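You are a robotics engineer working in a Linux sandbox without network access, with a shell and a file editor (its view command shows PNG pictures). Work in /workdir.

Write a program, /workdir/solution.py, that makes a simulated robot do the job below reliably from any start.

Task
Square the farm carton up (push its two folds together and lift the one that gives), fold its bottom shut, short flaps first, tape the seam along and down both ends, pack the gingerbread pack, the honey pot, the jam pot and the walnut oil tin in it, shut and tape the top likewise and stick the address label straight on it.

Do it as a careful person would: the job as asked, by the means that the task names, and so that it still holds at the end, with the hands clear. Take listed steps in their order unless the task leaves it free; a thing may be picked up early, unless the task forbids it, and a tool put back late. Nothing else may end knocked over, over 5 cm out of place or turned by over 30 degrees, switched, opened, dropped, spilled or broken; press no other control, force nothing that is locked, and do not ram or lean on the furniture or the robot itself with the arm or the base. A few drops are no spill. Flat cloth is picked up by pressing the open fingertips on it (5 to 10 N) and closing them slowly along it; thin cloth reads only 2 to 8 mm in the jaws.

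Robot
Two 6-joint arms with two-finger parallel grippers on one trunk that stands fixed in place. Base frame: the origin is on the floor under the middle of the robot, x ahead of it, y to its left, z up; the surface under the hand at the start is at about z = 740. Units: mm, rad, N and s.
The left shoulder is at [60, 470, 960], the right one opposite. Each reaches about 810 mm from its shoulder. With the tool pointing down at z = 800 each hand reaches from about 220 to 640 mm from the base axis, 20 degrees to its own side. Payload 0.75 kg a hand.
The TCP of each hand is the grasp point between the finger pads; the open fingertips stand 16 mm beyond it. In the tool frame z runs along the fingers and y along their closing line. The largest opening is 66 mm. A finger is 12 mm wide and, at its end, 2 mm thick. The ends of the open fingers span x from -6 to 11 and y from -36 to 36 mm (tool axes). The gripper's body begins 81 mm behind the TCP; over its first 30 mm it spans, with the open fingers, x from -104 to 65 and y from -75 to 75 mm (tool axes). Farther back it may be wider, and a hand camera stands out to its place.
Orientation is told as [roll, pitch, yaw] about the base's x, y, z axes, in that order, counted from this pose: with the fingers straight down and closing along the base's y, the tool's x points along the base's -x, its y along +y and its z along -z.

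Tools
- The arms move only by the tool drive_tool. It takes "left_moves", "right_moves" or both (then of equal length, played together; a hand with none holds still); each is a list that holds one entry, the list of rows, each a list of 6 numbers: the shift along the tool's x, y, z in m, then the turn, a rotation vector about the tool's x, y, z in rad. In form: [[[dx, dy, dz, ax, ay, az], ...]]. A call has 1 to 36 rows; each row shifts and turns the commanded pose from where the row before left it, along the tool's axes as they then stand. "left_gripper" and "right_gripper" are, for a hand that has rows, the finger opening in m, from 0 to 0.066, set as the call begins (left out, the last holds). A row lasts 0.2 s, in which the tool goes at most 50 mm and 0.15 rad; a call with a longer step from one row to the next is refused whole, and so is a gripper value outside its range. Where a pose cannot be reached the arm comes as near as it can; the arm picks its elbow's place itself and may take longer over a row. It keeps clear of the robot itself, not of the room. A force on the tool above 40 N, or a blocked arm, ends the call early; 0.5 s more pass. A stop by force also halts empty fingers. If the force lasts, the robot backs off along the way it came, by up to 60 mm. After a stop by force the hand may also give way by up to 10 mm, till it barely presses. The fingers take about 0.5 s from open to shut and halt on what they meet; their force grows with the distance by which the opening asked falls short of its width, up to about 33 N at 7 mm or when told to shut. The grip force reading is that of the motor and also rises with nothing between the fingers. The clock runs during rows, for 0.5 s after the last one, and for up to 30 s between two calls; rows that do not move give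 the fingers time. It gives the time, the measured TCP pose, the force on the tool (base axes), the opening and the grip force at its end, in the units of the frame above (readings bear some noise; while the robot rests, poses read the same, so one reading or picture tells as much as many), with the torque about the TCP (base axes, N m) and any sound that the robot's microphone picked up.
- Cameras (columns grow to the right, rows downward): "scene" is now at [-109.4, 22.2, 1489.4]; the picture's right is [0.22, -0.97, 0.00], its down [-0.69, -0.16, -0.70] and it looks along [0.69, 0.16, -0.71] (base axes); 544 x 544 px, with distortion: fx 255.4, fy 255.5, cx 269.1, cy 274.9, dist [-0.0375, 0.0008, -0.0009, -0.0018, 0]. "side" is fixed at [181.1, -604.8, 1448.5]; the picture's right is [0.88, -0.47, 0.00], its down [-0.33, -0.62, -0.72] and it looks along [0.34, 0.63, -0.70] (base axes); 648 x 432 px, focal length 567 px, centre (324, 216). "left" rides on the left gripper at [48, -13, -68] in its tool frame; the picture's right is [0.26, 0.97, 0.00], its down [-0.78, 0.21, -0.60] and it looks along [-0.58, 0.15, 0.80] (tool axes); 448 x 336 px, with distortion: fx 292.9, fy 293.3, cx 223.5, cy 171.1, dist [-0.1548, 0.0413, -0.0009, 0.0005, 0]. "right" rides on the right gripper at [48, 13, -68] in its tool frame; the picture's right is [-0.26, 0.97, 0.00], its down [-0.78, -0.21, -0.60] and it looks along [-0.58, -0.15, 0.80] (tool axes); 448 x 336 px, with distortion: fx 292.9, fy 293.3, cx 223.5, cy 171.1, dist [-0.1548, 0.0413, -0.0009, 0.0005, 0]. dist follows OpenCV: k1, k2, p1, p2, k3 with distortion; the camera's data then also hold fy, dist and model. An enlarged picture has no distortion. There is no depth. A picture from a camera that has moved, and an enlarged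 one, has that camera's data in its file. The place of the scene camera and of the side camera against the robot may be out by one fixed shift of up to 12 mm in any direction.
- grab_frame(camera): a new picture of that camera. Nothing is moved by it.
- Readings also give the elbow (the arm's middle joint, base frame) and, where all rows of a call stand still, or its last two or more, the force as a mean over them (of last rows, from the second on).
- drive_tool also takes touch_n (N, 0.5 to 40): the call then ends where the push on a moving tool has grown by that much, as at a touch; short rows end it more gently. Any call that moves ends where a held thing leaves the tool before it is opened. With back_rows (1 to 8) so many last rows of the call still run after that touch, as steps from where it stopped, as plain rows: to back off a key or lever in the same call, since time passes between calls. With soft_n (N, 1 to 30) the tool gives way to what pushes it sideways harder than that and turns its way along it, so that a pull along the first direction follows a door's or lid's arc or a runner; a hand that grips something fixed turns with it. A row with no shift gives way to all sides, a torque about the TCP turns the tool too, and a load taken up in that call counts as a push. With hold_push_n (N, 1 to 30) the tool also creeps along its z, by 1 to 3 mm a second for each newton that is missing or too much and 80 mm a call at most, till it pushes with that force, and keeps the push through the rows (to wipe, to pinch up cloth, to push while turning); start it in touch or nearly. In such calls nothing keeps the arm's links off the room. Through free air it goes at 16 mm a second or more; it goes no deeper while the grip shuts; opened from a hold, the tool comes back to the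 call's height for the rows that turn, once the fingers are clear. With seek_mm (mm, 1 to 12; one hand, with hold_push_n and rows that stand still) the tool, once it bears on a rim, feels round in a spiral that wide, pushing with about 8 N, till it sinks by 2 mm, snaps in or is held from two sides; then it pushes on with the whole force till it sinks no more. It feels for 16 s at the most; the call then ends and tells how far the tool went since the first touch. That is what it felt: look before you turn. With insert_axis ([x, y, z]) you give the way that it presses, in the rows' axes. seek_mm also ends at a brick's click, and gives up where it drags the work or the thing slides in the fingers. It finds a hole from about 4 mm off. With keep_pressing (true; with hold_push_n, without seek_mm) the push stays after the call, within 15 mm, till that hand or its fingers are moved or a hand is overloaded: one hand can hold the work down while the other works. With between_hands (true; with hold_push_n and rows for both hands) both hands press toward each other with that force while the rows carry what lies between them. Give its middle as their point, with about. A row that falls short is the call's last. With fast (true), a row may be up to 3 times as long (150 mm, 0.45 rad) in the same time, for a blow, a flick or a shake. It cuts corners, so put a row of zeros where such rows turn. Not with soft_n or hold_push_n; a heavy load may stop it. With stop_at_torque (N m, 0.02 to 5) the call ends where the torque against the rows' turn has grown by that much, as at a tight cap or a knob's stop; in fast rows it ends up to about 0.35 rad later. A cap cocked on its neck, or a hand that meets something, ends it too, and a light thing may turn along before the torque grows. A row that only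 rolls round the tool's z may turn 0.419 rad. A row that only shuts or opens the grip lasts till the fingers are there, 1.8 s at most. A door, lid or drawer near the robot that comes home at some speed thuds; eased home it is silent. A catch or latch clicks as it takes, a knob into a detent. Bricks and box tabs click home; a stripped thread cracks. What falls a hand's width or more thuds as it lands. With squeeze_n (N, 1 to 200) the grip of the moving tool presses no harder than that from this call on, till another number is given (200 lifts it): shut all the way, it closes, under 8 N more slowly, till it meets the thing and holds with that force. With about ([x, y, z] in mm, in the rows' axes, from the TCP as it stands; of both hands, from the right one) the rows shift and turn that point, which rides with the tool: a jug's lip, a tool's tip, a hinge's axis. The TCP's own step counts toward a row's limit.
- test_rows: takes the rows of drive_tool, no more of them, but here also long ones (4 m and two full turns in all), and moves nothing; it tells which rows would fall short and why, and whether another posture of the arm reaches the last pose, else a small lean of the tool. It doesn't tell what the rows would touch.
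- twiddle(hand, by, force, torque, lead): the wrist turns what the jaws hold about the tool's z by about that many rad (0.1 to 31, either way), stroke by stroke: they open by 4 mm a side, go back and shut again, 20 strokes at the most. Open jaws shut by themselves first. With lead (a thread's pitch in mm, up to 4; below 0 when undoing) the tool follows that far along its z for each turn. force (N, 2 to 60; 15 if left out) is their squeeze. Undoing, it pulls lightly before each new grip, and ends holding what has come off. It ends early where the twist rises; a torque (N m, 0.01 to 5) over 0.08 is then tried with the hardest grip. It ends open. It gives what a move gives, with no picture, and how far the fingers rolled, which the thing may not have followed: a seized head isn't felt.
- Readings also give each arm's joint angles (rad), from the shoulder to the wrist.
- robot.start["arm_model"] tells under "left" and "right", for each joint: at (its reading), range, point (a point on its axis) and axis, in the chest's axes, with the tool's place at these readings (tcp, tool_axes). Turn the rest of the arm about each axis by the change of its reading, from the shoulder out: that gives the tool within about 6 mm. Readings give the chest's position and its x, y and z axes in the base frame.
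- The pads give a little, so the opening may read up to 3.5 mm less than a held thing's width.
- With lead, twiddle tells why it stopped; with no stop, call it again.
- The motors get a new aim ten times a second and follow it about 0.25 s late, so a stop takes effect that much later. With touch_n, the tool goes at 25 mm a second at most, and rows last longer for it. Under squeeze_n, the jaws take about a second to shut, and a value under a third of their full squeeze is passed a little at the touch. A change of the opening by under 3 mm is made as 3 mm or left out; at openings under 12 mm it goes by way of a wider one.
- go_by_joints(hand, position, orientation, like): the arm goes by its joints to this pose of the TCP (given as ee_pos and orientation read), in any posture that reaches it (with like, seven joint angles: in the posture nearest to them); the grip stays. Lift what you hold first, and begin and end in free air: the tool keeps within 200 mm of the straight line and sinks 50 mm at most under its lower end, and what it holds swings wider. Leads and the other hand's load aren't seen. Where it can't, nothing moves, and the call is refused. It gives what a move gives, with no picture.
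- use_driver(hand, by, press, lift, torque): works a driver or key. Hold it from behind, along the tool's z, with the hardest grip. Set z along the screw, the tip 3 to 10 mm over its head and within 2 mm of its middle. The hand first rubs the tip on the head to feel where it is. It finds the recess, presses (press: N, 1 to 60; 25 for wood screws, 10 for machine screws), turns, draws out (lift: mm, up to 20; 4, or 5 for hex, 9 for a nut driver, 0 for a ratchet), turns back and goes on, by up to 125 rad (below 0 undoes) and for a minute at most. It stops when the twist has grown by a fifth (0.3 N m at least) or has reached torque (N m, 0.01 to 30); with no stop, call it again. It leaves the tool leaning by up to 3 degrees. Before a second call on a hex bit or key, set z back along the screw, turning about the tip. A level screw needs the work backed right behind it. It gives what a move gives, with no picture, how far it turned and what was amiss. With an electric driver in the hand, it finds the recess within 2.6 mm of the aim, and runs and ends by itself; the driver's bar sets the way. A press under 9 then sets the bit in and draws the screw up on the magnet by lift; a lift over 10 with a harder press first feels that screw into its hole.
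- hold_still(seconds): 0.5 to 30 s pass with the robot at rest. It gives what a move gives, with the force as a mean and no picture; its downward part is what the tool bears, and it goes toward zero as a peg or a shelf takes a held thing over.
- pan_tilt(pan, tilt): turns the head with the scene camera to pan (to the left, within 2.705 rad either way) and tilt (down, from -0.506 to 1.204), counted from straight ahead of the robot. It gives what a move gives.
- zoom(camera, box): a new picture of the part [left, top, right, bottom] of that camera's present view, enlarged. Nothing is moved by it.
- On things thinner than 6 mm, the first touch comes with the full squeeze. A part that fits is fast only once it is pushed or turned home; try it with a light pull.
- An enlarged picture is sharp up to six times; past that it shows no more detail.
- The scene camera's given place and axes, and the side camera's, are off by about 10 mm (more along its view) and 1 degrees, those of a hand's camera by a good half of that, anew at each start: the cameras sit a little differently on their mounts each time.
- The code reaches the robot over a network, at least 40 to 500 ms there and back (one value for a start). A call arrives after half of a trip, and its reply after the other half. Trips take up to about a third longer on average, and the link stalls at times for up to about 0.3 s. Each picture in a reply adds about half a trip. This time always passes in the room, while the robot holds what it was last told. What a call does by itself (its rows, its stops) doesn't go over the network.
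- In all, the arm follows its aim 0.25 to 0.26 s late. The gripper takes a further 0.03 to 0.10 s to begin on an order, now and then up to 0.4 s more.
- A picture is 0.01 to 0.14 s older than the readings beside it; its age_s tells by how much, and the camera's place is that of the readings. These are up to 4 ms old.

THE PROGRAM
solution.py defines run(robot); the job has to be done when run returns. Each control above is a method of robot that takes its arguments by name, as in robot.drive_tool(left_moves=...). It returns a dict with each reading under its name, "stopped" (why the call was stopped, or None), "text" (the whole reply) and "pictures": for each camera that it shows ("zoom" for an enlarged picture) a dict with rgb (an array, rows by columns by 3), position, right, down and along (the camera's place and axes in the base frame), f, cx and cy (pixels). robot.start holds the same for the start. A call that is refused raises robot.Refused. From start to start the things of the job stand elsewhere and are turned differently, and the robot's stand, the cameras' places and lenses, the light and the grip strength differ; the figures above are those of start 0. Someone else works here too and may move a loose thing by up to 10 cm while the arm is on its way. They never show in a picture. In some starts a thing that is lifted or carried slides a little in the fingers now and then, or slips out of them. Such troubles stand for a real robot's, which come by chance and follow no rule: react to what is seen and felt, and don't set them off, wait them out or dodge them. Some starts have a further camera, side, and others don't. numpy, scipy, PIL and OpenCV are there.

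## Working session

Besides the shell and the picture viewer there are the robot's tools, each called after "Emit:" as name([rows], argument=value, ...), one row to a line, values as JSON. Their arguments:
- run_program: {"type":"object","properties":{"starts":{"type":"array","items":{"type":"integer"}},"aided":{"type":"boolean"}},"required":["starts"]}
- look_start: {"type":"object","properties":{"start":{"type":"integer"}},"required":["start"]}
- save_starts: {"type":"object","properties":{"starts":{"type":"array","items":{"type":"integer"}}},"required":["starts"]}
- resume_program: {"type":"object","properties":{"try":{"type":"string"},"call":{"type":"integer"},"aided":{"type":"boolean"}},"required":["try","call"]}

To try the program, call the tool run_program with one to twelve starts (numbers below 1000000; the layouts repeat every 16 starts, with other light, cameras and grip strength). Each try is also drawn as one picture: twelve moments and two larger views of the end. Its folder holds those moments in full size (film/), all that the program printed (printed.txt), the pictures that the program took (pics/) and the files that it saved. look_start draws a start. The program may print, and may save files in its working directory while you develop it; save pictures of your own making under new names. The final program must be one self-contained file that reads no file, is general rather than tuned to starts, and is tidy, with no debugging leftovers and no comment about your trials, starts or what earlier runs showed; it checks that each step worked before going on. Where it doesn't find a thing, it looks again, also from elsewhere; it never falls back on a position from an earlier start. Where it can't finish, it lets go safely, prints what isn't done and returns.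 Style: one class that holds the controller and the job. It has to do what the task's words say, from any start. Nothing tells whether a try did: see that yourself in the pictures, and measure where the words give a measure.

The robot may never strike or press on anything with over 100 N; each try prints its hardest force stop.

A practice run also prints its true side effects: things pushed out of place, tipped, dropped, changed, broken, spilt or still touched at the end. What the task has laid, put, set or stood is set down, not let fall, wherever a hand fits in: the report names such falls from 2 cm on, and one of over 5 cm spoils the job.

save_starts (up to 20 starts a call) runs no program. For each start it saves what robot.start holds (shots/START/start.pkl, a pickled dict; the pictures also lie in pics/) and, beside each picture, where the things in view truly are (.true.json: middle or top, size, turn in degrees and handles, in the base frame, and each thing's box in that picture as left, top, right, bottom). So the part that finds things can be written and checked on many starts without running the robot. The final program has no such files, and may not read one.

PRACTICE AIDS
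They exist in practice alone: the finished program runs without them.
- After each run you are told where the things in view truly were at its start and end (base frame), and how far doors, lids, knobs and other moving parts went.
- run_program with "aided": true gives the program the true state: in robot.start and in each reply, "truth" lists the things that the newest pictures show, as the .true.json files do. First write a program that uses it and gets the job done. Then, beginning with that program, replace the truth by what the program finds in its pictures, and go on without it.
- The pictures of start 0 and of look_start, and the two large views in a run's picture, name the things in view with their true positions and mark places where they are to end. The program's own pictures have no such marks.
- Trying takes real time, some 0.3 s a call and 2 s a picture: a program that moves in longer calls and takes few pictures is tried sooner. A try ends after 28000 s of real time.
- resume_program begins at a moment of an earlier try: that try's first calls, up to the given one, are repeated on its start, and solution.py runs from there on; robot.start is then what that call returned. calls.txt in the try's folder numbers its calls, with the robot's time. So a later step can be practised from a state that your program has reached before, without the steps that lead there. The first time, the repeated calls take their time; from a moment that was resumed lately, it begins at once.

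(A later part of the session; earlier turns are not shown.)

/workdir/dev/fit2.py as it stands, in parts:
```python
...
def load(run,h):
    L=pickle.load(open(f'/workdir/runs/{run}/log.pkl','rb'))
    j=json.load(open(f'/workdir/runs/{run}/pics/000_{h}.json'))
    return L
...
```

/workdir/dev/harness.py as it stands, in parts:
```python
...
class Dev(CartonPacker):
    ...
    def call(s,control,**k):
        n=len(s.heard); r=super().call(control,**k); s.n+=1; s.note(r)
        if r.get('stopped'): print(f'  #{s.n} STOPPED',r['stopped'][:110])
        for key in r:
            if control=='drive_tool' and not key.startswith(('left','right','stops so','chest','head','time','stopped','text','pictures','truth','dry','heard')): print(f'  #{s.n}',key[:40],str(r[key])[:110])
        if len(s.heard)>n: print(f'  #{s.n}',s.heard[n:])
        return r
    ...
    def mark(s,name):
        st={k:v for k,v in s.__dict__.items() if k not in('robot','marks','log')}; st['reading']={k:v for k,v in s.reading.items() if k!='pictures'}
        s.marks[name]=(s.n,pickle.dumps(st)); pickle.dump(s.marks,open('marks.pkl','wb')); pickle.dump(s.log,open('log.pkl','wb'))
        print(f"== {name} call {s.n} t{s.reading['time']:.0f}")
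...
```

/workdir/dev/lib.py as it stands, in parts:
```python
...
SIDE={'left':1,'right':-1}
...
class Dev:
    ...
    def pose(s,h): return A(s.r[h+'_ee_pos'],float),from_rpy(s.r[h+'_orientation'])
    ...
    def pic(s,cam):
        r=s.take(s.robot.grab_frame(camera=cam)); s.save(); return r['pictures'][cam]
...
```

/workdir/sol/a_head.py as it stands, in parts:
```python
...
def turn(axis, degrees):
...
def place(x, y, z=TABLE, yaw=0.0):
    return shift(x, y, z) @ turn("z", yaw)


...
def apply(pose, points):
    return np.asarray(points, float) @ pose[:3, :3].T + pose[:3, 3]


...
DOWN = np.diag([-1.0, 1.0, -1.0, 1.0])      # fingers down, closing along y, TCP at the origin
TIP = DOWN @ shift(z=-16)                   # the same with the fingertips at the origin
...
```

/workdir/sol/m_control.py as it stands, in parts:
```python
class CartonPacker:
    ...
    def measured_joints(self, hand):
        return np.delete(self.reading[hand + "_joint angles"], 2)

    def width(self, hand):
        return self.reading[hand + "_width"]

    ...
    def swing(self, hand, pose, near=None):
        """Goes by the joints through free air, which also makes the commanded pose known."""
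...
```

```bash
cd /workdir && cat dev/harness.py dev/b dev/dry2.py dev/dry.py dev/fitcal.py dev/design.py; cat tmp/crop.py; cat tmp/e.py
```

```text
# ===== dev harness =====
import pickle, sys, traceback
np.set_printoptions(precision=2,suppress=True,linewidth=200)
def I(v): return '('+','.join(str(int(round(x))) for x in np.ravel(v))+')'
class Dev(CartonPacker):
    def __init__(s,robot,src=None,mark=None):
        if src:
            s.marks=pickle.load(open(f'/workdir/runs/{src}/marks.pkl','rb')); n,state=s.marks[mark]
            s.marks={k:v for k,v in s.marks.items() if v[0]<=n}
            s.__dict__.update(pickle.loads(state)); s.robot=robot; s.log=[]; pickle.dump(s.marks,open('marks.pkl','wb'))
        else:
            s.n=0; s.seen={}; s.truth={}; s.marks={}; s.log=[]; s.verbose=True
            super().__init__(robot); s.note(robot.start)
    def note(s,r):
        s.dry=r.get('dry')
        if s.dry: return
        t=r.get('truth')
        if t:
            t=t['things'] if isinstance(t,dict) and 'things' in t else t
            if isinstance(t,dict): t=[x for v in t.values() for x in (v['things'] if isinstance(v,dict) else v)]
            s.seen={x['name']:x for x in t}; s.truth.update(s.seen)
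    def call(s,control,**k):
        n=len(s.heard); r=super().call(control,**k); s.n+=1; s.note(r)
        if r.get('stopped'): print(f'  #{s.n} STOPPED',r['stopped'][:110])
        for key in r:
            if control=='drive_tool' and not key.startswith(('left','right','stops so','chest','head','time','stopped','text','pictures','truth','dry','heard')): print(f'  #{s.n}',key[:40],str(r[key])[:110])
        if len(s.heard)>n: print(f'  #{s.n}',s.heard[n:])
        return r
    def move(s,left=None,right=None,**k):
        show=k.pop('show',False); ok=super().move(left,right,**k)
        if not ok and 'touch_n' not in k and not getattr(s,'lenient',0):
            for h in SIDE: s.show(h)
            s.look(); s.pic('side') if 'side' in s.robot.start.get('pictures',{}) else 0; raise SystemExit
        for h,x in (('left',left),('right',right)):
            if x is None: continue
            s.log.append((s.n,h,s.joints[h],s.heading[h],s.measured_joints(h),s.sent[h],s.load[h]))
            if show or s.verbose>1: s.show(h)
        return ok
    def show(s,h):
        p,a=s.pose(h),s.aim[h]
        print(f"#{s.n} {h[0]} p{I(p[:3,3])} e{I(p[:3,3]-a[:3,3])} r{I(np.degrees(rotation_vector(p@inv(a))))} F{I(s.reading[h+'_wrist_force'])} w{s.width(h)}")
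    def mark(s,name):
        st={k:v for k,v in s.__dict__.items() if k not in('robot','marks','log')}; st['reading']={k:v for k,v in s.reading.items() if k!='pictures'}
        s.marks[name]=(s.n,pickle.dumps(st)); pickle.dump(s.marks,open('marks.pkl','wb')); pickle.dump(s.log,open('log.pkl','wb'))
        print(f"== {name} call {s.n} t{s.reading['time']:.0f}")
    def pic(s,cam='scene'): return s.call('grab_frame',camera=cam)['pictures'][cam]
    def look(s,tag=''):
        s.pic(); t=s.seen.get('farm carton')
        print('   ',tag,' '.join(f"{''.join(w[0] for w in k.split()[2:4])}={t['now']:.0f}" for k,t in sorted(s.seen.items()) if 'now' in t),t and (I(t['centre']),t['yaw'],t['tilt']))
    def zoomat(s,P,mag=4,cam='scene'):
        pic=s.pic(cam); H,W=pic['rgb'].shape[:2]; d=np.array(P)-pic['position']; z=d@pic['along']
        w,h=W/mag/2,H/mag/2; u=np.clip(pic['cx']+pic['f']*(d@pic['right'])/z,w,W-w); v=np.clip(pic['cy']+pic['f']*(d@pic['down'])/z,h,H-h)
        return s.call('zoom',camera=cam,box=[int(u-w),int(v-h),int(u+w),int(v+h)])['pictures']['zoom']
    def true_flat(s):
        s.pic(); t=s.truth['farm carton']; w=[v['now'] if 'back' not in k else 180-v['now'] for k,v in s.seen.items() if k.endswith('wall') and 'now' in v]
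        if 'farm carton' not in s.seen or not w: print('   truth stale',list(s.seen))
        return place(*t['centre'][:2],TABLE,t['yaw']+90),(w[0] if w else 70)
    def true_box(s,near=0,at=(315,-30)):
        """standing carton: frame on the table, x along the seam"""
        s.pic()
        if s.dry: return place(*(at if near==0 else (312,-18)),TABLE,near)
        c=[np.array(s.seen[k]['centre']) for k in ('farm carton','farm carton back wall') if k in s.seen]
        if len(c)<2: c=[np.array(s.seen[k]['centre']) for k in ('farm carton left wall','farm carton right wall') if k in s.seen]
        if len(c)<2: return place(310,-10,TABLE,near)
        c=(c[0]+c[1])/2; return place(c[0],c[1],TABLE,near+wrap(s.truth['farm carton']['yaw']-near,180))
    def true_thing(s,name):
        t=s.truth[name]; return place(*t['centre'][:2],TABLE,t['yaw'])
    def true_rim(s):
        b=s.true_box(-90); return b@turn('z',90)@shift(z=188)
    def true_gun(s):
        s.pic(); t=s.truth.get('red tape gun',{'yaw':5,'centre':[419,-513,769]})
        if s.dry: t={'yaw':5,'centre':[419,-513,769]}
        return place(*t['centre'],t['yaw'])@shift(141,-50)
    def true_roller(s,top=None,pic=True):
        if pic: s.pic()
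        t=s.seen.get('red tape gun'); est=(s.pose('right')@inv(s.gun_grip))[:3,3]
        if s.dry or not t: print('    gun unseen'); return est
        c=np.array(t['centre']); h=np.array(t['handles'][0])-c
        al=np.degrees(np.arctan2(h[2],-h[0])+np.arctan2(17,93))
        p=apply(shift(*c)@turn('y',al),(141,0,-50)); p[1]=c[1]-h[1]*141/93
        print('    roller',I(p if top is None else apply(inv(top),p)),'-est',I(p-est),'al',round(al),'side',h[1]); return p
    def true_top(s): return s.true_box(0)@shift(z=192)
    def trace(s,fn,*a,after=None,**k):
        mv=s.move; v=s.verbose; s.verbose=2
        def move(*a,**k):
            r=mv(*a,**k); (after or (lambda k:s.look()))(k); return r
        s.move=move
        try: return fn(*a,**k)
        finally: del s.move; s.verbose=v
    def flaps(s):
        s.pic(); print('    ',' '.join(f"{''.join(w[0] for w in k.split()[2:4])}={t['now']:.0f}" for k,t in sorted(s.seen.items()) if 'now' in t and 'bottom' not in k),[(I(t['centre']),t['yaw'],t['tilt']) for k,t in s.seen.items() if k=='farm carton'])
    def slow(s,every=4,cam=None):
        """splits the drive calls and reports after each part"""
        call=s.call
        def part(control,**k):
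            if control!='drive_tool': return call(control,**k)
            hs=[h for h in SIDE if h+'_moves' in k]; n=len(k[hs[0]+'_moves'][0])
            for i in range(0,n,every):
                r=call(control,**{**k,**{h+'_moves':[k[h+'_moves'][0][i:i+every]] for h in hs}})
                if n>every:
                    print('  ',s.n,*[I(s.pose(h)[:3,3])+I(s.reading[h+'_wrist_force']) for h in hs],end=''); s.flaps()
                    if cam: s.pic(cam)
                if r['stopped']: break
            return r
        s.call=part
    def true_lying(s):
        s.pic()
        if s.dry: return place(400,-30)
        c=[np.array(s.seen[k]['centre']) for k in ('farm carton','farm carton back wall') if k in s.seen]
        if len(c)<2: print('unseen'); return place(400,-30)
        v=c[1]-c[0]; v*=np.sign(v[1]); m=(c[0]+c[1])/2; print('    lying',I(m),I(v)); return place(m[0],m[1],TABLE,np.degrees(np.arctan2(-v[0],v[1])))
    def goods(s,box=None):
        s.pic(); box=np.eye(4) if box is None else box
        print('    ',*[f"{k[:3]}{I(apply(inv(box),t['centre']))}y{t['yaw']:.0f}t{t['tilt']}" for k,t in s.seen.items() if k in GOODS])
#!/bin/bash
# build solution.py = sol parts + harness + experiment from stdin, then dry-run
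cat > /workdir/tmp/exp.py; cat /workdir/sol/[a-y]_*.py /workdir/dev/harness.py /workdir/tmp/exp.py > /workdir/solution.py; python3 /workdir/dev/dry2.py $1
import sys,re,pickle,os,io,contextlib,runpy,glob,json,traceback
import numpy as np
src=open('/workdir/solution.py').read(); G=runpy.run_path('/workdir/solution.py')
st=pickle.load(open('/workdir/shots/%s/start.pkl'%(sys.argv[1] if len(sys.argv)>1 else 12),'rb'))
st['truth']=[x for f in glob.glob('/workdir/shots/%s/pics/*.true.json'%(sys.argv[1] if len(sys.argv)>1 else 12)) for x in json.load(open(f))['things']]
class Fake:
    start=st
    class Refused(Exception): pass
    def __getattr__(s,name):
        def f(**k):
            r={'stopped':None,'text':'','dry':1}
            if 'camera' in k: r['pictures']={k['camera']:st['pictures'][k['camera']],'zoom':st['pictures'][k['camera']]}
            return r
        return f
os.chdir('/workdir/tmp'); out=io.StringIO()
try:
    with contextlib.redirect_stdout(out): G['run'](Fake())
    print('dry ok')
except Exception as e:
    tb=traceback.extract_tb(e.__traceback__); print('DRY FAIL',repr(e),[f'{t.name}:{t.line[:70]}' for t in tb[1:4]])
if len(sys.argv)>2: print(out.getvalue())
m=re.search(r"Dev\(robot,'(\w+)','(\w+)'\)",src)
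if m: print('resume',m[1],pickle.load(open(f'/workdir/runs/{m[1]}/marks.pkl','rb'))[m[2]][0])
import sys, runpy, io, contextlib
sys.path.insert(0,'/workdir/dev')
from lib import *
class Fake:
    class Refused(Exception): pass
    def __init__(s,start):
        s.start=start; s.base={k:v for k,v in start.items() if k not in('pictures','truth')}
        s.q={h:np.delete(start[h+'_joint angles'],2) for h in SIDE}; s.c={h:fk(h,s.q[h])[:2] for h in SIDE}; s.n=0
    def rep(s):
        r=dict(s.base); r['stopped']=None; r['text']=''; s.n+=1
        for h in SIDE:
            r[h+'_ee_pos']=list(s.c[h][0]); r[h+'_orientation']=list(to_rpy(s.c[h][1])); r[h+'_joint angles']=list(np.insert(s.q[h],2,0))
        return r
    def drive_tool(s,**k):
        for h in SIDE:
            bad=0;big=0
            for i,w in enumerate(k.get(h+'_moves',[[]])[0]):
                p,R=s.c[h]; p=p+R@A(w[:3])*1000; R=R@Rot.from_rotvec(w[3:]).as_matrix(); s.c[h]=(p,R)
                S=ik(h,p,R); q=min(S,key=lambda q:np.abs(q-s.q[h]).max()) if S else None
                if q is None or np.abs(q-s.q[h]).max()>1.5:
                    if not bad: print('DRY call',s.n+1,h,'row',i+1,'unreachable',I(p),'last q',s.q[h].round(2),'alts',S,file=sys.stderr)
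                    bad=1
                if q is not None: big=max(big,np.abs(q-s.q[h]).max()); s.q[h]=q
            if big>0.5: print('DRY call',s.n+1,h,'joint jump',round(big,2),s.q[h].round(2),file=sys.stderr)
        return s.rep()
    def go_by_joints(s,hand,position,orientation,like=None):
        R=from_rpy(orientation); S=ik(hand,position,R); l=s.q[hand] if like is None else np.delete(like,2)
        if not S: print('DRY joints unreachable',position,file=sys.stderr)
        else: s.q[hand]=min(S,key=lambda q:np.abs(q-l).sum())
        s.c[hand]=(A(position),R); return s.rep()
    def grab_frame(s,camera):
        r=s.rep(); r['pictures']={camera:P0[camera]}; return r
    def zoom(s,camera,box):
        r=s.rep(); r['pictures']={'zoom':P0[camera]}; return r
    def pan_tilt(s,**k): return s.rep()
    def hold_still(s,**k): return s.rep()
import json,glob
st=pickle.load(open('/workdir/shots/%s/start.pkl'%(sys.argv[1] if len(sys.argv)>1 else 8),'rb')); P0=st['pictures']
st['truth']=[x for f in glob.glob('/workdir/shots/%s/pics/*.true.json'%(sys.argv[1] if len(sys.argv)>1 else 8)) for x in (lambda t:t['things'] if isinstance(t,dict) else t)(json.load(open(f)))]
src=open('/workdir/solution.py').read(); m=re.search(r"Dev\(robot,'(\w+)',(\d+)\)",src)
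f=Fake(st)
if m:
    l=[l for l in pickle.load(open(f'/workdir/runs/{m[1]}/log.pkl','rb')) if l[0]==int(m[2])][-1]
    st.update(l[1]); f=Fake(st); f.c=dict(l[2]); f.n=int(m[2])
os.chdir('/workdir/tmp')
with contextlib.redirect_stdout(io.StringIO()):
    runpy.run_path('/workdir/solution.py')['run'](f)
print('dry ok',{h:f.q[h].round(2) for h in SIDE})
import runpy,pickle,glob,numpy as np
G=runpy.run_path('/workdir/sol/a_head.py'); globals().update(G); np.set_printoptions(precision=2,suppress=True,linewidth=200)
for f in sorted(glob.glob('/workdir/runs/078_*/cal.pkl')):
    D=pickle.load(open(f,'rb'))
    for h in SIDE:
        R=[d for d in D if d[0]==h]; Q=np.array([d[1] for d in R]); C=np.array([d[4]['centre'] for d in R]); T=np.array([d[4]['tilt'] for d in R]); Y=np.array([d[4]['yaw'] for d in R])
        own=np.array([sum(weight_torques(h,q,(0.12,(0,0,20)))) for q in Q]); H=np.array([d[3] for d in R])
        fkerr=np.array([arm_frames(h,d[1])[1][:3,3]-d[2][:3,3] for d in R])
        def res(p,mode):
            out=[]
            for q,c,t,y,g,hd in zip(Q,C,T,Y,own,H):
                dq=np.radians(p[:6])*('o' in mode)
                if 'g' in mode: dq=dq+np.radians(p[12:18])*g
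                if 'b' in mode: dq=dq+np.radians(p[18:24])*np.tanh(g/0.03)
                if 'h' in mode: dq=dq+np.radians(p[24:30])*hd
                P=arm_frames(h,q+dq)[1]; M=P[:3,:3]@Rotation.from_rotvec(np.radians(p[9:12])).as_matrix()@DOWN[:3,:3]
                e=apply(P,p[6:9])-c
                if 's' in mode: e=e+p[30:33]
                out+=[*e,np.degrees(np.arccos(abs(M[2,2])))-t, wrap(np.degrees(np.arctan2(M[1,0],M[0,0]))-y,180)*(h=='left')*0.7]
            return np.r_[out,p[:6]/20,p[9:12]/30,p[12:]/5]
        print(f[-20:-8],h,'fk',fkerr.std(0))
        for mode in ('','o','og','ob','oh','ogbs'):
            r=least_squares(res,np.r_[np.zeros(8),20,np.zeros(24)],args=(mode,)); e=r.fun[:5*len(Q)].reshape(-1,5)
            print('  ',mode.ljust(4),np.sqrt((e**2).mean(0)),'o',r.x[:6],*[f"{k}{r.x[i:i+n]}" for k,i,n in (('g',12,6),('b',18,6),('h',24,6),('s',30,3)) if k in mode]) if mode in('','o','og','ob') else print('  ',mode,np.sqrt((e**2).mean(0)))
import runpy,pickle,glob,numpy as np
G=runpy.run_path('/workdir/sol/a_head.py'); globals().update(G); np.set_printoptions(precision=1,suppress=True,linewidth=200)
rng=np.random.default_rng(0); C=np.array([-105,-10,1480.])
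N=24  # 9 left, 9 right, cam shift 3, cam rot 3
L=np.zeros((9,9)); L[np.diag_indices(9)]=[.25,.4,.4,4,1.2,.8,3.5,3.5,1]; L[0,3]=-1.28
P0=np.zeros((N,N)); P0[:9,:9]=P0[9:18,9:18]=L@L.T; P0[18:,18:]=np.diag([7,7,8,.7,.7,.7])**2
def Jarm(h,q,pt):
    J=np.zeros((3,N)); o=0 if h=='left' else 9; p=apply(arm_frames(h,q)[1],pt)
    for i in range(6):
        d=np.zeros(6); d[i]=np.radians(1)*1e-3; J[:,o+i]=(apply(arm_frames(h,q+d)[1],pt)-p)*1e3
    J[:,o+6:o+9]=np.eye(3); return p,J
def Jcam(p):
    J=np.zeros((3,N)); J[:,18:21]=np.eye(3)
    for i in range(3): J[:,21+i]=np.cross(np.eye(3)[i]*np.radians(1),p-C)
    return J
def obs(h,q):
    out=[]
    for y in (-34,34):
        p,J=Jarm(h,q,(0,y,16)); r=(p-C)/np.linalg.norm(p-C); a=np.cross(r,(0,1,0)); a/=np.linalg.norm(a); out.append(np.array([a,np.cross(r,a)])@(J-Jcam(p)))
    return np.vstack(out)
def pose(s,x,y,z,lean,pitch,yaw): return place(x,s*y,z)@turn('y',pitch)@turn('x',-s*lean)@turn('z',-s*yaw)@TIP
T=[]
for h,s in SIDE.items():
    while len(T)<(150 if s>0 else 300):
        P=pose(s,rng.uniform(200,480),rng.uniform(-60,350),rng.uniform(750,980),rng.uniform(-10,55),rng.uniform(-50,35),rng.uniform(-90,90)); q=solve_arm(h,P,np.array([.8,0,2,0,1,.8]))
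        if q is None: continue
        p,J=Jarm(h,q,(0,0,16)); r=(p-C)/(p-C)[2]; Jc=Jcam(p); T.append(J-(Jc-np.outer(r,Jc[2])))
T=np.array(T)
def score(P): return np.sqrt(np.einsum('nij,jk,nik->i',T,P,T)/len(T))
cand=[]
for x in (230,330,430):
 for y in (-40,60,180,300):
  for z in (860,1000,1100):
   for lean in (-30,0,30,60):
    for pitch in (-50,-10,20,45):
     for yaw in (0,):
      ok=[]
      for h,s in SIDE.items():
        P=pose(s,x,y,z,lean,pitch,yaw); q=solve_arm(h,P,np.array([.8,0,2,0,1,.8]),0.15); r=(P[:3,3]-C)/np.linalg.norm(P[:3,3]-C)
        low=min(apply(P,[(-115,0,-122),(65,0,-68),(0,75,-81),(0,-75,-81),(0,34,16),(0,-34,16)])[:,2]); far=max(apply(P,[(-115,0,-122),(0,0,-230)])[:,0])
        if q is not None and abs(r@P[:3,2])<0.8 and abs(r@P[:3,1])<0.6 and low>838 and far<530 and -109+(x+109)*749/(1489-z)>300: ok.append(obs(h,q))
      if len(ok)==2: cand.append(((x,y,z,lean,pitch,yaw),ok))
print(len(cand),'prior',score(P0))
R=np.linalg.inv(0.5**2*np.eye(4)+0.6**2*np.tile(np.eye(2),(2,2))); I_=np.linalg.inv(P0)
for k in range(14):
    best=min(cand,key=lambda c:np.linalg.norm(score(np.linalg.inv(I_+sum(H.T@R@H for H in c[1])))))
    I_=I_+sum(H.T@R@H for H in best[1]); cand=[c for c in cand if c is not best]; print(best[0],score(np.linalg.inv(I_)))
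print(np.sqrt(np.diag(np.linalg.inv(I_))))
import sys,glob
from PIL import Image
# usage: crop.py regex n [l t r b] [cols]
import re
D=sorted(glob.glob('/workdir/runs/*'))[-1]
fs=[f for f in sorted(glob.glob(D+'/pics/*.png')) if re.search(sys.argv[1],f.split('/')[-1])][-int(sys.argv[2]):]
box=tuple(map(int,sys.argv[3:7])) if len(sys.argv)>6 else (190,90,450,350); cols=int(sys.argv[7]) if len(sys.argv)>7 else 4
w=min(1500//cols,600); h=w*(box[3]-box[1])//(box[2]-box[0])
im=Image.new('RGB',(cols*w,-(-len(fs)//cols)*h))
for i,f in enumerate(fs): im.paste(Image.open(f).crop(box).resize((w,h),Image.LANCZOS),(i%cols*w,i//cols*h))
im.save('/workdir/tmp/m.png'); print(D,[f.split('/')[-1][:3] for f in fs])
def run(robot):
    d=Dev(robot,'053_start12','turned'); d.verbose=1
    top=d.true_top(); d.shut_long_flaps(top); d.look(); d.show('left'); d.mark('shut')
    if not d.dry and d.seen['farm carton front bottom flap']['now']<80: return
    top=d.true_top(); print(I(top[:3,3]),yaw_of(top))
    g=d.true_gun(); d.gun=g; d.take_gun(g)
    d.move(right=[d.gun_pose(top,170,40,45,-260),d.gun_pose(top,155,25,70,-120),d.gun_pose(top,145,20,80)],step=25,wait=1)
    d.regard_roller(d.true_roller(top)); d.mark('gun')
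    def after(k):
        if 'right' in k: d.true_roller(top); print('      box',d.seen.get('farm carton',{}).get('centre'))
        else: d.look()
    d.trace(d.lay_tape,top,after=after); d.look(); d.mark('taped')
    d.put_gun_back(g); d.move(left=[shift(z=40)@d.aim['left'],shift(y=200,z=100)@d.aim['left']]); d.look(); print(d.seen.get('red tape gun'))
    d.zoomat(apply(top,(-30,0,0)),5);d.zoomat(apply(top,(0,0,0)),4,'side'); d.mark('bottom')
```

```bash
cd /workdir && cat dev/lib.py | sed -n 1,60p; cat start0/pics/000_scene.json; ls runs | tail -5; dev/b 5 <<'E'
POSES=((230,300,1100,0,-10),(230,60,1000,30,-50),(330,300,865,-30,20),(230,-40,1100,30,-10),(330,60,1100,0,-10),(330,60,880,0,45),(330,-40,880,30,40),(430,-40,865,30,-10),(330,60,865,30,-45),(230,-40,1100,60,20),(330,180,865,30,20),(230,300,1100,30,45))
def run(robot):
    d=Dev(robot); d.call('pan_tilt',pan=-0.1,tilt=0.9); out=[]
    for h,s in SIDE.items(): d.swing(h,place(330,s*330,1050)@DOWN)
    full=d.pic()
    for h,s in SIDE.items():
        for x,y,z,lean,pitch in POSES:
            d.swing(h,place(x,s*y,z)@turn('y',pitch)@turn('x',-s*lean)@TIP,(.8,0,2,0,1,.8))
            P=apply(d.pose(h),(0,0,0)); pic=full; H,W=pic['rgb'].shape[:2]; v=P-pic['position']; zz=v@pic['along']
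            w=int(85*pic['f']/zz); u=np.clip(pic['cx']+pic['f']*(v@pic['right'])/zz,w,W-w); vv=np.clip(pic['cy']+pic['f']*(v@pic['down'])/zz,w,H-w)
            z=d.call('zoom',camera='scene',box=[int(u-w),int(vv-w),int(u+w),int(vv+w)])['pictures']['zoom']
            out.append((h,d.measured_joints(h),d.pose(h),d.width(h),z))
        d.swing(h,place(330,s*330,1050)@DOWN)
    pickle.dump((full,out),open('cal.pkl','wb')); d.mark('cal')
E
```

```text
import numpy as np, cv2, json, pickle, os, re
from scipy.spatial.transform import Rotation as Rot
np.set_printoptions(precision=3,suppress=True,linewidth=200)
R0=np.diag([-1.,1.,-1.])
A=np.array
def unit(v):
    v=np.asarray(v,float); return v/np.linalg.norm(v)
def rot(axis,deg): return Rot.from_rotvec(unit(axis)*np.radians(deg)).as_matrix()
def rz(d): return rot([0,0,1],d)
def from_rpy(o): return Rot.from_euler('xyz',o).as_matrix()@R0
def to_rpy(R): return Rot.from_matrix(R@R0).as_euler('xyz')
def frame(z,y=None,x=None):
    z=unit(z)
    if y is not None:
        y=np.asarray(y,float); y=unit(y-z*(y@z)); x=np.cross(y,z)
    else:
        x=np.asarray(x,float); x=unit(x-z*(x@z)); y=np.cross(z,x)
    return np.column_stack([x,y,z])
def down(yaw=0): return rz(yaw)@R0
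def rv(R): return Rot.from_matrix(R).as_rotvec()
SIDE={'left':1,'right':-1}
UP,FORE,HAND,BEND=305.9,300.,199.8,0.196
LO=A([-3.054,-1.815,0.035,-3.054,-1.8326,-3.054]); HI=A([3.054,1.2217,3.1067,3.054,2.199,3.054])
def _r(ax,a):
    c,s=np.cos(a),np.sin(a)
    return A([[c,0,s],[0,1,0],[-s,0,c]]) if ax=='y' else A([[c,-s,0],[s,c,0],[0,0,1]])
def fk(h,q):
    m=-SIDE[h]; S=A([60,470*SIDE[h],960.])
    R=_r('z',m*q[0]); E=S+R@_r('y',q[1]+BEND)@A([0,0,UP])
    R=R@_r('y',q[1]+q[2]); W=E+R[:,2]*FORE
    R=R@_r('z',m*q[3])@_r('y',q[4])@_r('z',m*q[5])
    return W+R[:,2]*HAND,R,E,W
def ik(h,p,R):
    """all in-range solutions, elbow up"""
    m=-SIDE[h]; d=np.asarray(p,float)-R[:,2]*HAND-A([60,470*SIDE[h],960.])
    L=np.linalg.norm(d); c=(L*L-UP*UP-FORE*FORE)/(2*UP*FORE)
    if abs(c)>1: return []
    b=np.arccos(c); a=np.arctan2(np.hypot(d[0],d[1]),d[2])-np.arctan2(FORE*np.sin(b),UP+FORE*np.cos(b))
    w=np.arctan2(d[1],d[0]); q2=a-BEND; q3=b+BEND
    M=(_r('z',w)@_r('y',q2+q3)).T@R; out=[]
    for s in (1,-1):
        q5=s*np.arccos(np.clip(M[2,2],-1,1)); q4=np.arctan2(s*M[1,2],s*M[0,2]); q6=np.arctan2(s*M[2,1],-s*M[2,0])
        q=A([m*w,q2,q3,m*q4,q5,m*q6])
        if np.all(q>=LO) and np.all(q<=HI): out.append(q)
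    return out
def project(pic,P):
    P=np.atleast_2d(np.asarray(P,float)); d=P-A(pic['position'])
    c=np.stack([d@A(pic['right']),d@A(pic['down']),d@A(pic['along'])],1)
    K=A([[pic['f'],0,pic['cx']],[0,pic.get('fy',pic['f']),pic['cy']],[0,0,1.]])
    return cv2.projectPoints(c,np.zeros(3),np.zeros(3),K,A(pic.get('dist',np.zeros(5)),float))[0][:,0]
def rays(pic,uv):
    K=A([[pic['f'],0,pic['cx']],[0,pic.get('fy',pic['f']),pic['cy']],[0,0,1.]])
    n=cv2.undistortPoints(np.asarray(uv,float).reshape(-1,1,2),K,A(pic.get('dist',np.zeros(5)),float))[:,0]
    return n[:,:1]*A(pic['right'])+n[:,1:]*A(pic['down'])+A(pic['along'])
def onz(pic,uv,z):
    r=rays(pic,uv); p=A(pic['position']); return p+r*((z-p[2])/r[:,2:3])
def I(v): return '('+','.join(str(int(round(x))) for x in v)+')'
tip=lambda p,R:(A(p,float)-R[:,2]*16,R)
class Dev:
    def __init__(s,robot,src=None,call=0):
{"position": [-109.4, 22.2, 1489.4], "right": [0.2222, -0.975, 0.0], "down": [-0.6932, -0.158, -0.7032], "along": [0.6856, 0.1563, -0.711], "f": 255.4, "cx": 269.1, "cy": 274.9, "fy": 255.5, "dist": [-0.0375, 0.0008, -0.0009, -0.0018, 0], "model": "radial", "age_s": 0.093}077_start12
077_start5
078_start15
078_start5
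078_start9
dry ok
```

Emit:
run_program(starts=[5,9,15])

```text
start 5: the program ran to its end; ended at 61 s after 54 calls; force stops 0; side effects: none; picture: runs/079_start5/film.png
truly, at the start (base frame, mm): farm carton middle [435.0, -48.0, 742.0], turned -94.0 degrees; gingerbread pack middle [317.0, 349.0, 761.0], turned 128.0 degrees; farm carton inside top [385.0, -45.0, 823.0], turned -94.0 degrees; honey pot middle [341.0, -358.0, 769.0], turned 92.0 degrees; jam pot middle [490.0, -348.0, 769.0], turned -120.0 degrees; walnut oil tin middle [268.0, 179.0, 774.0], turned 74.0 degrees; address label middle [469.0, 261.0, 815.0], turned -82.0 degrees; farm carton left bottom flap middle [344.0, -12.0, 748.0], turned to 0.0 degrees (shut 90.0, open 0.0); farm carton front bottom flap middle [338.0, -42.0, 742.0], turned to 0.0 degrees (shut 90.0, open 0.0); farm carton back bottom flap middle [328.0, -201.0, 751.0], turned to 0.0 degrees (shut 90.0, open 0.0); farm carton left wall middle [436.0, -18.0, 748.0], turned to 2.0 degrees (shut 90.0, open 0.0); farm carton back wall middle [424.0, -208.0, 751.0], turned to 178.0 degrees (shut 90.0, open 0.0); label feeder middle [502.0, 265.0, 777.0], turned -82.0 degrees; farm carton left top flap middle [529.0, -24.0, 748.0], turned to 0.0 degrees (shut 90.0, open 0.0); farm carton back top flap middle [521.0, -214.0, 751.0], turned to 0.0 degrees (shut 90.0, open 0.0); farm carton front top flap middle [531.0, -54.0, 742.0], turned to 0.0 degrees (shut 90.0, open 0.0)
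truly, at the end (base frame, mm): farm carton middle [435.0, -48.0, 742.0], turned -94.0 degrees; gingerbread pack middle [317.0, 349.0, 761.0], turned 128.0 degrees; farm carton inside top [385.0, -45.0, 823.0], turned -94.0 degrees; honey pot middle [341.0, -358.0, 769.0], turned 92.0 degrees; jam pot middle [490.0, -348.0, 769.0], turned -120.0 degrees; walnut oil tin middle [268.0, 179.0, 774.0], turned 74.0 degrees; address label middle [469.0, 261.0, 815.0], turned -82.0 degrees; farm carton back bottom flap middle [328.0, -201.0, 751.0], turned to 0.0 degrees (shut 90.0, open 0.0); label feeder middle [502.0, 265.0, 777.0], turned -82.0 degrees; farm carton back wall middle [424.0, -208.0, 751.0], turned to 178.0 degrees (shut 90.0, open 0.0); red tape gun middle [401.0, -519.0, 769.0], turned 9.0 degrees; farm carton back top flap middle [521.0, -214.0, 751.0], turned to 0.0 degrees (shut 90.0, open 0.0); farm carton front bottom flap middle [338.0, -42.0, 742.0], turned to 0.0 degrees (shut 90.0, open 0.0); farm carton left bottom flap middle [344.0, -12.0, 748.0], turned to 0.0 degrees (shut 90.0, open 0.0); farm carton left wall middle [436.0, -18.0, 748.0], turned to 2.0 degrees (shut 90.0, open 0.0)
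truly, parts that move: farm carton left bottom flap turns from 90 (shut) to 0 (open) degrees: 0 at the start, 0 to 0 on the way, 0 at the end; farm carton front bottom flap turns from 90 (shut) to 0 (open) degrees: 0 at the start, 0 to 0 on the way, 0 at the end; farm carton back bottom flap turns from 90 (shut) to 0 (open) degrees: 0 at the start, 0 to 0 on the way, 0 at the end; farm carton left wall turns from 90 (shut) to 0 (open) degrees: 2 at the start, 2 to 2 on the way, 2 at the end; farm carton back wall turns from 90 (shut) to 0 (open) degrees: 178 at the start, 178 to 178 on the way, 178 at the end; farm carton left top flap turns from 90 (shut) to 0 (open) degrees: 0 at the start, 0 to 0 on the way, 0 at the end; farm carton back top flap turns from 90 (shut) to 0 (open) degrees: 0 at the start, 0 to 0 on the way, 0 at the end; farm carton front top flap turns from 90 (shut) to 0 (open) degrees: 0 at the start, 0 to 0 on the way, 0 at the end
== cal call 54 t60

start 9: the program ran to its end; ended at 51 s after 54 calls; force stops 0; side effects: none; picture: runs/079_start9/film.png
truly, at the start (base frame, mm): farm carton middle [438.0, 39.0, 742.0], turned -104.0 degrees; gingerbread pack middle [307.0, 352.0, 761.0], turned -106.0 degrees; farm carton inside top [390.0, 50.0, 823.0], turned -104.0 degrees; honey pot middle [291.0, -316.0, 769.0], turned -117.0 degrees; jam pot middle [568.0, -313.0, 769.0], turned -39.0 degrees; walnut oil tin middle [287.0, 227.0, 774.0], turned 71.0 degrees; address label middle [447.0, 257.0, 815.0], turned -76.0 degrees; farm carton back bottom flap middle [307.0, -94.0, 751.0], turned to 0.0 degrees (shut 90.0, open 0.0); farm carton back wall middle [400.0, -117.0, 751.0], turned to 178.0 degrees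 (shut 90.0, open 0.0); label feeder middle [479.0, 265.0, 777.0], turned -76.0 degrees; farm carton left bottom flap middle [356.0, 90.0, 748.0], turned to 0.0 degrees (shut 90.0, open 0.0); farm carton front bottom flap middle [345.0, 62.0, 742.0], turned to 0.0 degrees (shut 90.0, open 0.0); farm carton back top flap middle [494.0, -140.0, 751.0], turned to 0.0 degrees (shut 90.0, open 0.0); farm carton left wall middle [446.0, 68.0, 748.0], turned to 2.0 degrees (shut 90.0, open 0.0); farm carton front top flap middle [532.0, 16.0, 742.0], turned to 0.0 degrees (shut 90.0, open 0.0); farm carton left top flap middle [535.0, 46.0, 748.0], turned to 0.0 degrees (shut 90.0, open 0.0)
truly, at the end (base frame, mm): farm carton middle [438.0, 39.0, 742.0], turned -104.0 degrees; gingerbread pack middle [307.0, 352.0, 761.0], turned -106.0 degrees; farm carton inside top [390.0, 50.0, 823.0], turned -104.0 degrees; honey pot middle [291.0, -316.0, 769.0], turned -117.0 degrees; jam pot middle [568.0, -313.0, 769.0], turned -39.0 degrees; walnut oil tin middle [287.0, 227.0, 774.0], turned 71.0 degrees; address label middle [447.0, 257.0, 815.0], turned -76.0 degrees; label feeder middle [479.0, 265.0, 777.0], turned -76.0 degrees; farm carton right wall middle [393.0, -146.0, 745.0], turned to 2.0 degrees (shut 90.0, open 0.0); red tape gun middle [465.0, -490.0, 769.0], turned -10.0 degrees; farm carton back wall middle [400.0, -117.0, 751.0], turned to 178.0 degrees (shut 90.0, open 0.0); farm carton right top flap middle [483.0, -168.0, 745.0], turned to -0.0 degrees (shut 90.0, open 0.0); farm carton back bottom flap middle [307.0, -94.0, 751.0], turned to 0.0 degrees (shut 90.0, open 0.0); farm carton back top flap middle [494.0, -140.0, 751.0], turned to 0.0 degrees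 (shut 90.0, open 0.0); farm carton left bottom flap middle [356.0, 90.0, 748.0], turned to 0.0 degrees (shut 90.0, open 0.0); farm carton front bottom flap middle [345.0, 62.0, 742.0], turned to 0.0 degrees (shut 90.0, open 0.0)
truly, parts that move: farm carton back bottom flap turns from 90 (shut) to 0 (open) degrees: 0 at the start, 0 to 0 on the way, 0 at the end; farm carton back wall turns from 90 (shut) to 0 (open) degrees: 178 at the start, 178 to 178 on the way, 178 at the end; farm carton left bottom flap turns from 90 (shut) to 0 (open) degrees: 0 at the start, 0 to 0 on the way, 0 at the end; farm carton front bottom flap turns from 90 (shut) to 0 (open) degrees: 0 at the start, 0 to 0 on the way, 0 at the end; farm carton back top flap turns from 90 (shut) to 0 (open) degrees: 0 at the start, 0 to 0 on the way, 0 at the end; farm carton left wall turns from 90 (shut) to 0 (open) degrees: 2 at the start, 2 to 2 on the way, 2 at the end; farm carton front top flap turns from 90 (shut) to 0 (open) degrees: 0 at the start, 0 to 0 on the way, 0 at the end; farm carton left top flap turns from 90 (shut) to 0 (open) degrees: 0 at the start, 0 to 0 on the way, 0 at the end
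== cal call 54 t51

start 15: the program ran to its end; ended at 50 s after 54 calls; force stops 0; side effects: none; picture: runs/079_start15/film.png
truly, at the start (base frame, mm): farm carton middle [333.0, 18.0, 742.0], turned -95.0 degrees; gingerbread pack middle [268.0, 350.0, 761.0], turned -80.0 degrees; farm carton inside top [283.0, 22.0, 823.0], turned -95.0 degrees; honey pot middle [379.0, -346.0, 769.0], turned -155.0 degrees; jam pot middle [284.0, -328.0, 769.0], turned 17.0 degrees; walnut oil tin middle [287.0, 206.0, 774.0], turned -134.0 degrees; address label middle [475.0, 212.0, 815.0], turned -90.0 degrees; label feeder middle [508.0, 212.0, 777.0], turned -90.0 degrees; farm carton left wall middle [336.0, 48.0, 748.0], turned to 2.0 degrees (shut 90.0, open 0.0); farm carton left top flap middle [428.0, 40.0, 748.0], turned to 0.0 degrees (shut 90.0, open 0.0); farm carton back bottom flap middle [223.0, -133.0, 751.0], turned to 0.0 degrees (shut 90.0, open 0.0); farm carton back wall middle [319.0, -141.0, 751.0], turned to 178.0 degrees (shut 90.0, open 0.0); farm carton left bottom flap middle [243.0, 56.0, 748.0], turned to 0.0 degrees (shut 90.0, open 0.0); farm carton front top flap middle [429.0, 9.0, 742.0], turned to 0.0 degrees (shut 90.0, open 0.0); farm carton front bottom flap middle [237.0, 27.0, 742.0], turned to 0.0 degrees (shut 90.0, open 0.0); farm carton back top flap middle [415.0, -150.0, 751.0], turned to 0.0 degrees (shut 90.0, open 0.0)
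truly, at the end (base frame, mm): farm carton middle [333.0, 18.0, 742.0], turned -95.0 degrees; gingerbread pack middle [268.0, 350.0, 761.0], turned -80.0 degrees; farm carton inside top [283.0, 22.0, 823.0], turned -95.0 degrees; honey pot middle [379.0, -346.0, 769.0], turned -155.0 degrees; jam pot middle [284.0, -328.0, 769.0], turned 17.0 degrees; walnut oil tin middle [287.0, 206.0, 774.0], turned -134.0 degrees; address label middle [475.0, 212.0, 815.0], turned -90.0 degrees; farm carton right wall middle [316.0, -172.0, 745.0], turned to 2.0 degrees (shut 90.0, open 0.0); farm carton right top flap middle [408.0, -180.0, 745.0], turned to -0.0 degrees (shut 90.0, open 0.0); label feeder middle [508.0, 212.0, 777.0], turned -90.0 degrees; farm carton back wall middle [319.0, -141.0, 751.0], turned to 178.0 degrees (shut 90.0, open 0.0); red tape gun middle [459.0, -469.0, 769.0], turned -4.0 degrees; farm carton back top flap middle [415.0, -150.0, 751.0], turned to 0.0 degrees (shut 90.0, open 0.0); farm carton back bottom flap middle [223.0, -133.0, 751.0], turned to 0.0 degrees (shut 90.0, open 0.0); farm carton left wall middle [336.0, 48.0, 748.0], turned to 2.0 degrees (shut 90.0, open 0.0); farm carton left bottom flap middle [243.0, 56.0, 748.0], turned to 0.0 degrees (shut 90.0, open 0.0)
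truly, parts that move: farm carton left wall turns from 90 (shut) to 0 (open) degrees: 2 at the start, 2 to 2 on the way, 2 at the end; farm carton left top flap turns from 90 (shut) to 0 (open) degrees: 0 at the start, 0 to 0 on the way, 0 at the end; farm carton back bottom flap turns from 90 (shut) to 0 (open) degrees: 0 at the start, 0 to 0 on the way, 0 at the end; farm carton back wall turns from 90 (shut) to 0 (open) degrees: 178 at the start, 178 to 178 on the way, 178 at the end; farm carton left bottom flap turns from 90 (shut) to 0 (open) degrees: 0 at the start, 0 to 0 on the way, 0 at the end; farm carton front top flap turns from 90 (shut) to 0 (open) degrees: 0 at the start, 0 to 0 on the way, 0 at the end; farm carton front bottom flap turns from 90 (shut) to 0 (open) degrees: 0 at the start, 0 to 0 on the way, 0 at the end; farm carton back top flap turns from 90 (shut) to 0 (open) degrees: 0 at the start, 0 to 0 on the way, 0 at the end
== cal call 54 t50
```

```bash
cd /workdir && cat > tmp/t1.py <<'E'
import runpy,pickle,glob,numpy as np,cv2,sys
G=runpy.run_path('/workdir/sol/a_head.py'); globals().update(G)
full,out=pickle.load(open(f'runs/079_start{sys.argv[1]}/cal.pkl','rb'))
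print({k:(v if k!='rgb' else v.shape) for k,v in out[0][4].items()}); print({k:(v if k!='rgb' else v.shape) for k,v in full.items()})
def proj(pic,P):
    d=np.atleast_2d(P)-pic['position']; z=d@pic['along']; return np.c_[pic['cx']+pic['f']*(d@pic['right'])/z,pic['cy']+pic['f']*(d@pic['down'])/z]
T=[]
for h,q,P,w,z in out:
    im=z['rgb'].copy()
    for u in proj(z,apply(P,[(0,34,16),(0,-34,16)])): cv2.circle(im,tuple(u.round().astype(int)),4,(255,0,0),-1)
    T.append(cv2.resize(im,(250,250),interpolation=cv2.INTER_AREA))
cv2.imwrite('tmp/m.png',np.vstack([np.hstack(T[i:i+6]) for i in range(0,24,6)])[...,::-1])
E
python3 tmp/t1.py 5
```

```text
{'position': array([-115.2,   -9.2, 1478.6]), 'right': array([-0.0999, -0.995 ,  0.    ]), 'down': array([-0.7807,  0.0784, -0.62  ]), 'along': array([ 0.6169, -0.062 , -0.7846]), 'f': 1451.3, 'cx': 1337.7, 'cy': 333.5, 'age_s': 0.037, 'rgb': (544, 544, 3)}
{'position': array([-115.2,   -9.2, 1478.6]), 'right': array([-0.1  , -0.995,  0.   ]), 'down': array([-0.7807,  0.0784, -0.62  ]), 'along': array([ 0.6169, -0.062 , -0.7846]), 'f': 260.1, 'cx': 269.1, 'cy': 274.9, 'fy': 260.2, 'dist': array([-0.0375,  0.0008, -0.0009, -0.0018,  0.    ]), 'model': 'radial', 'age_s': 0.027, 'rgb': (544, 544, 3)}
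```

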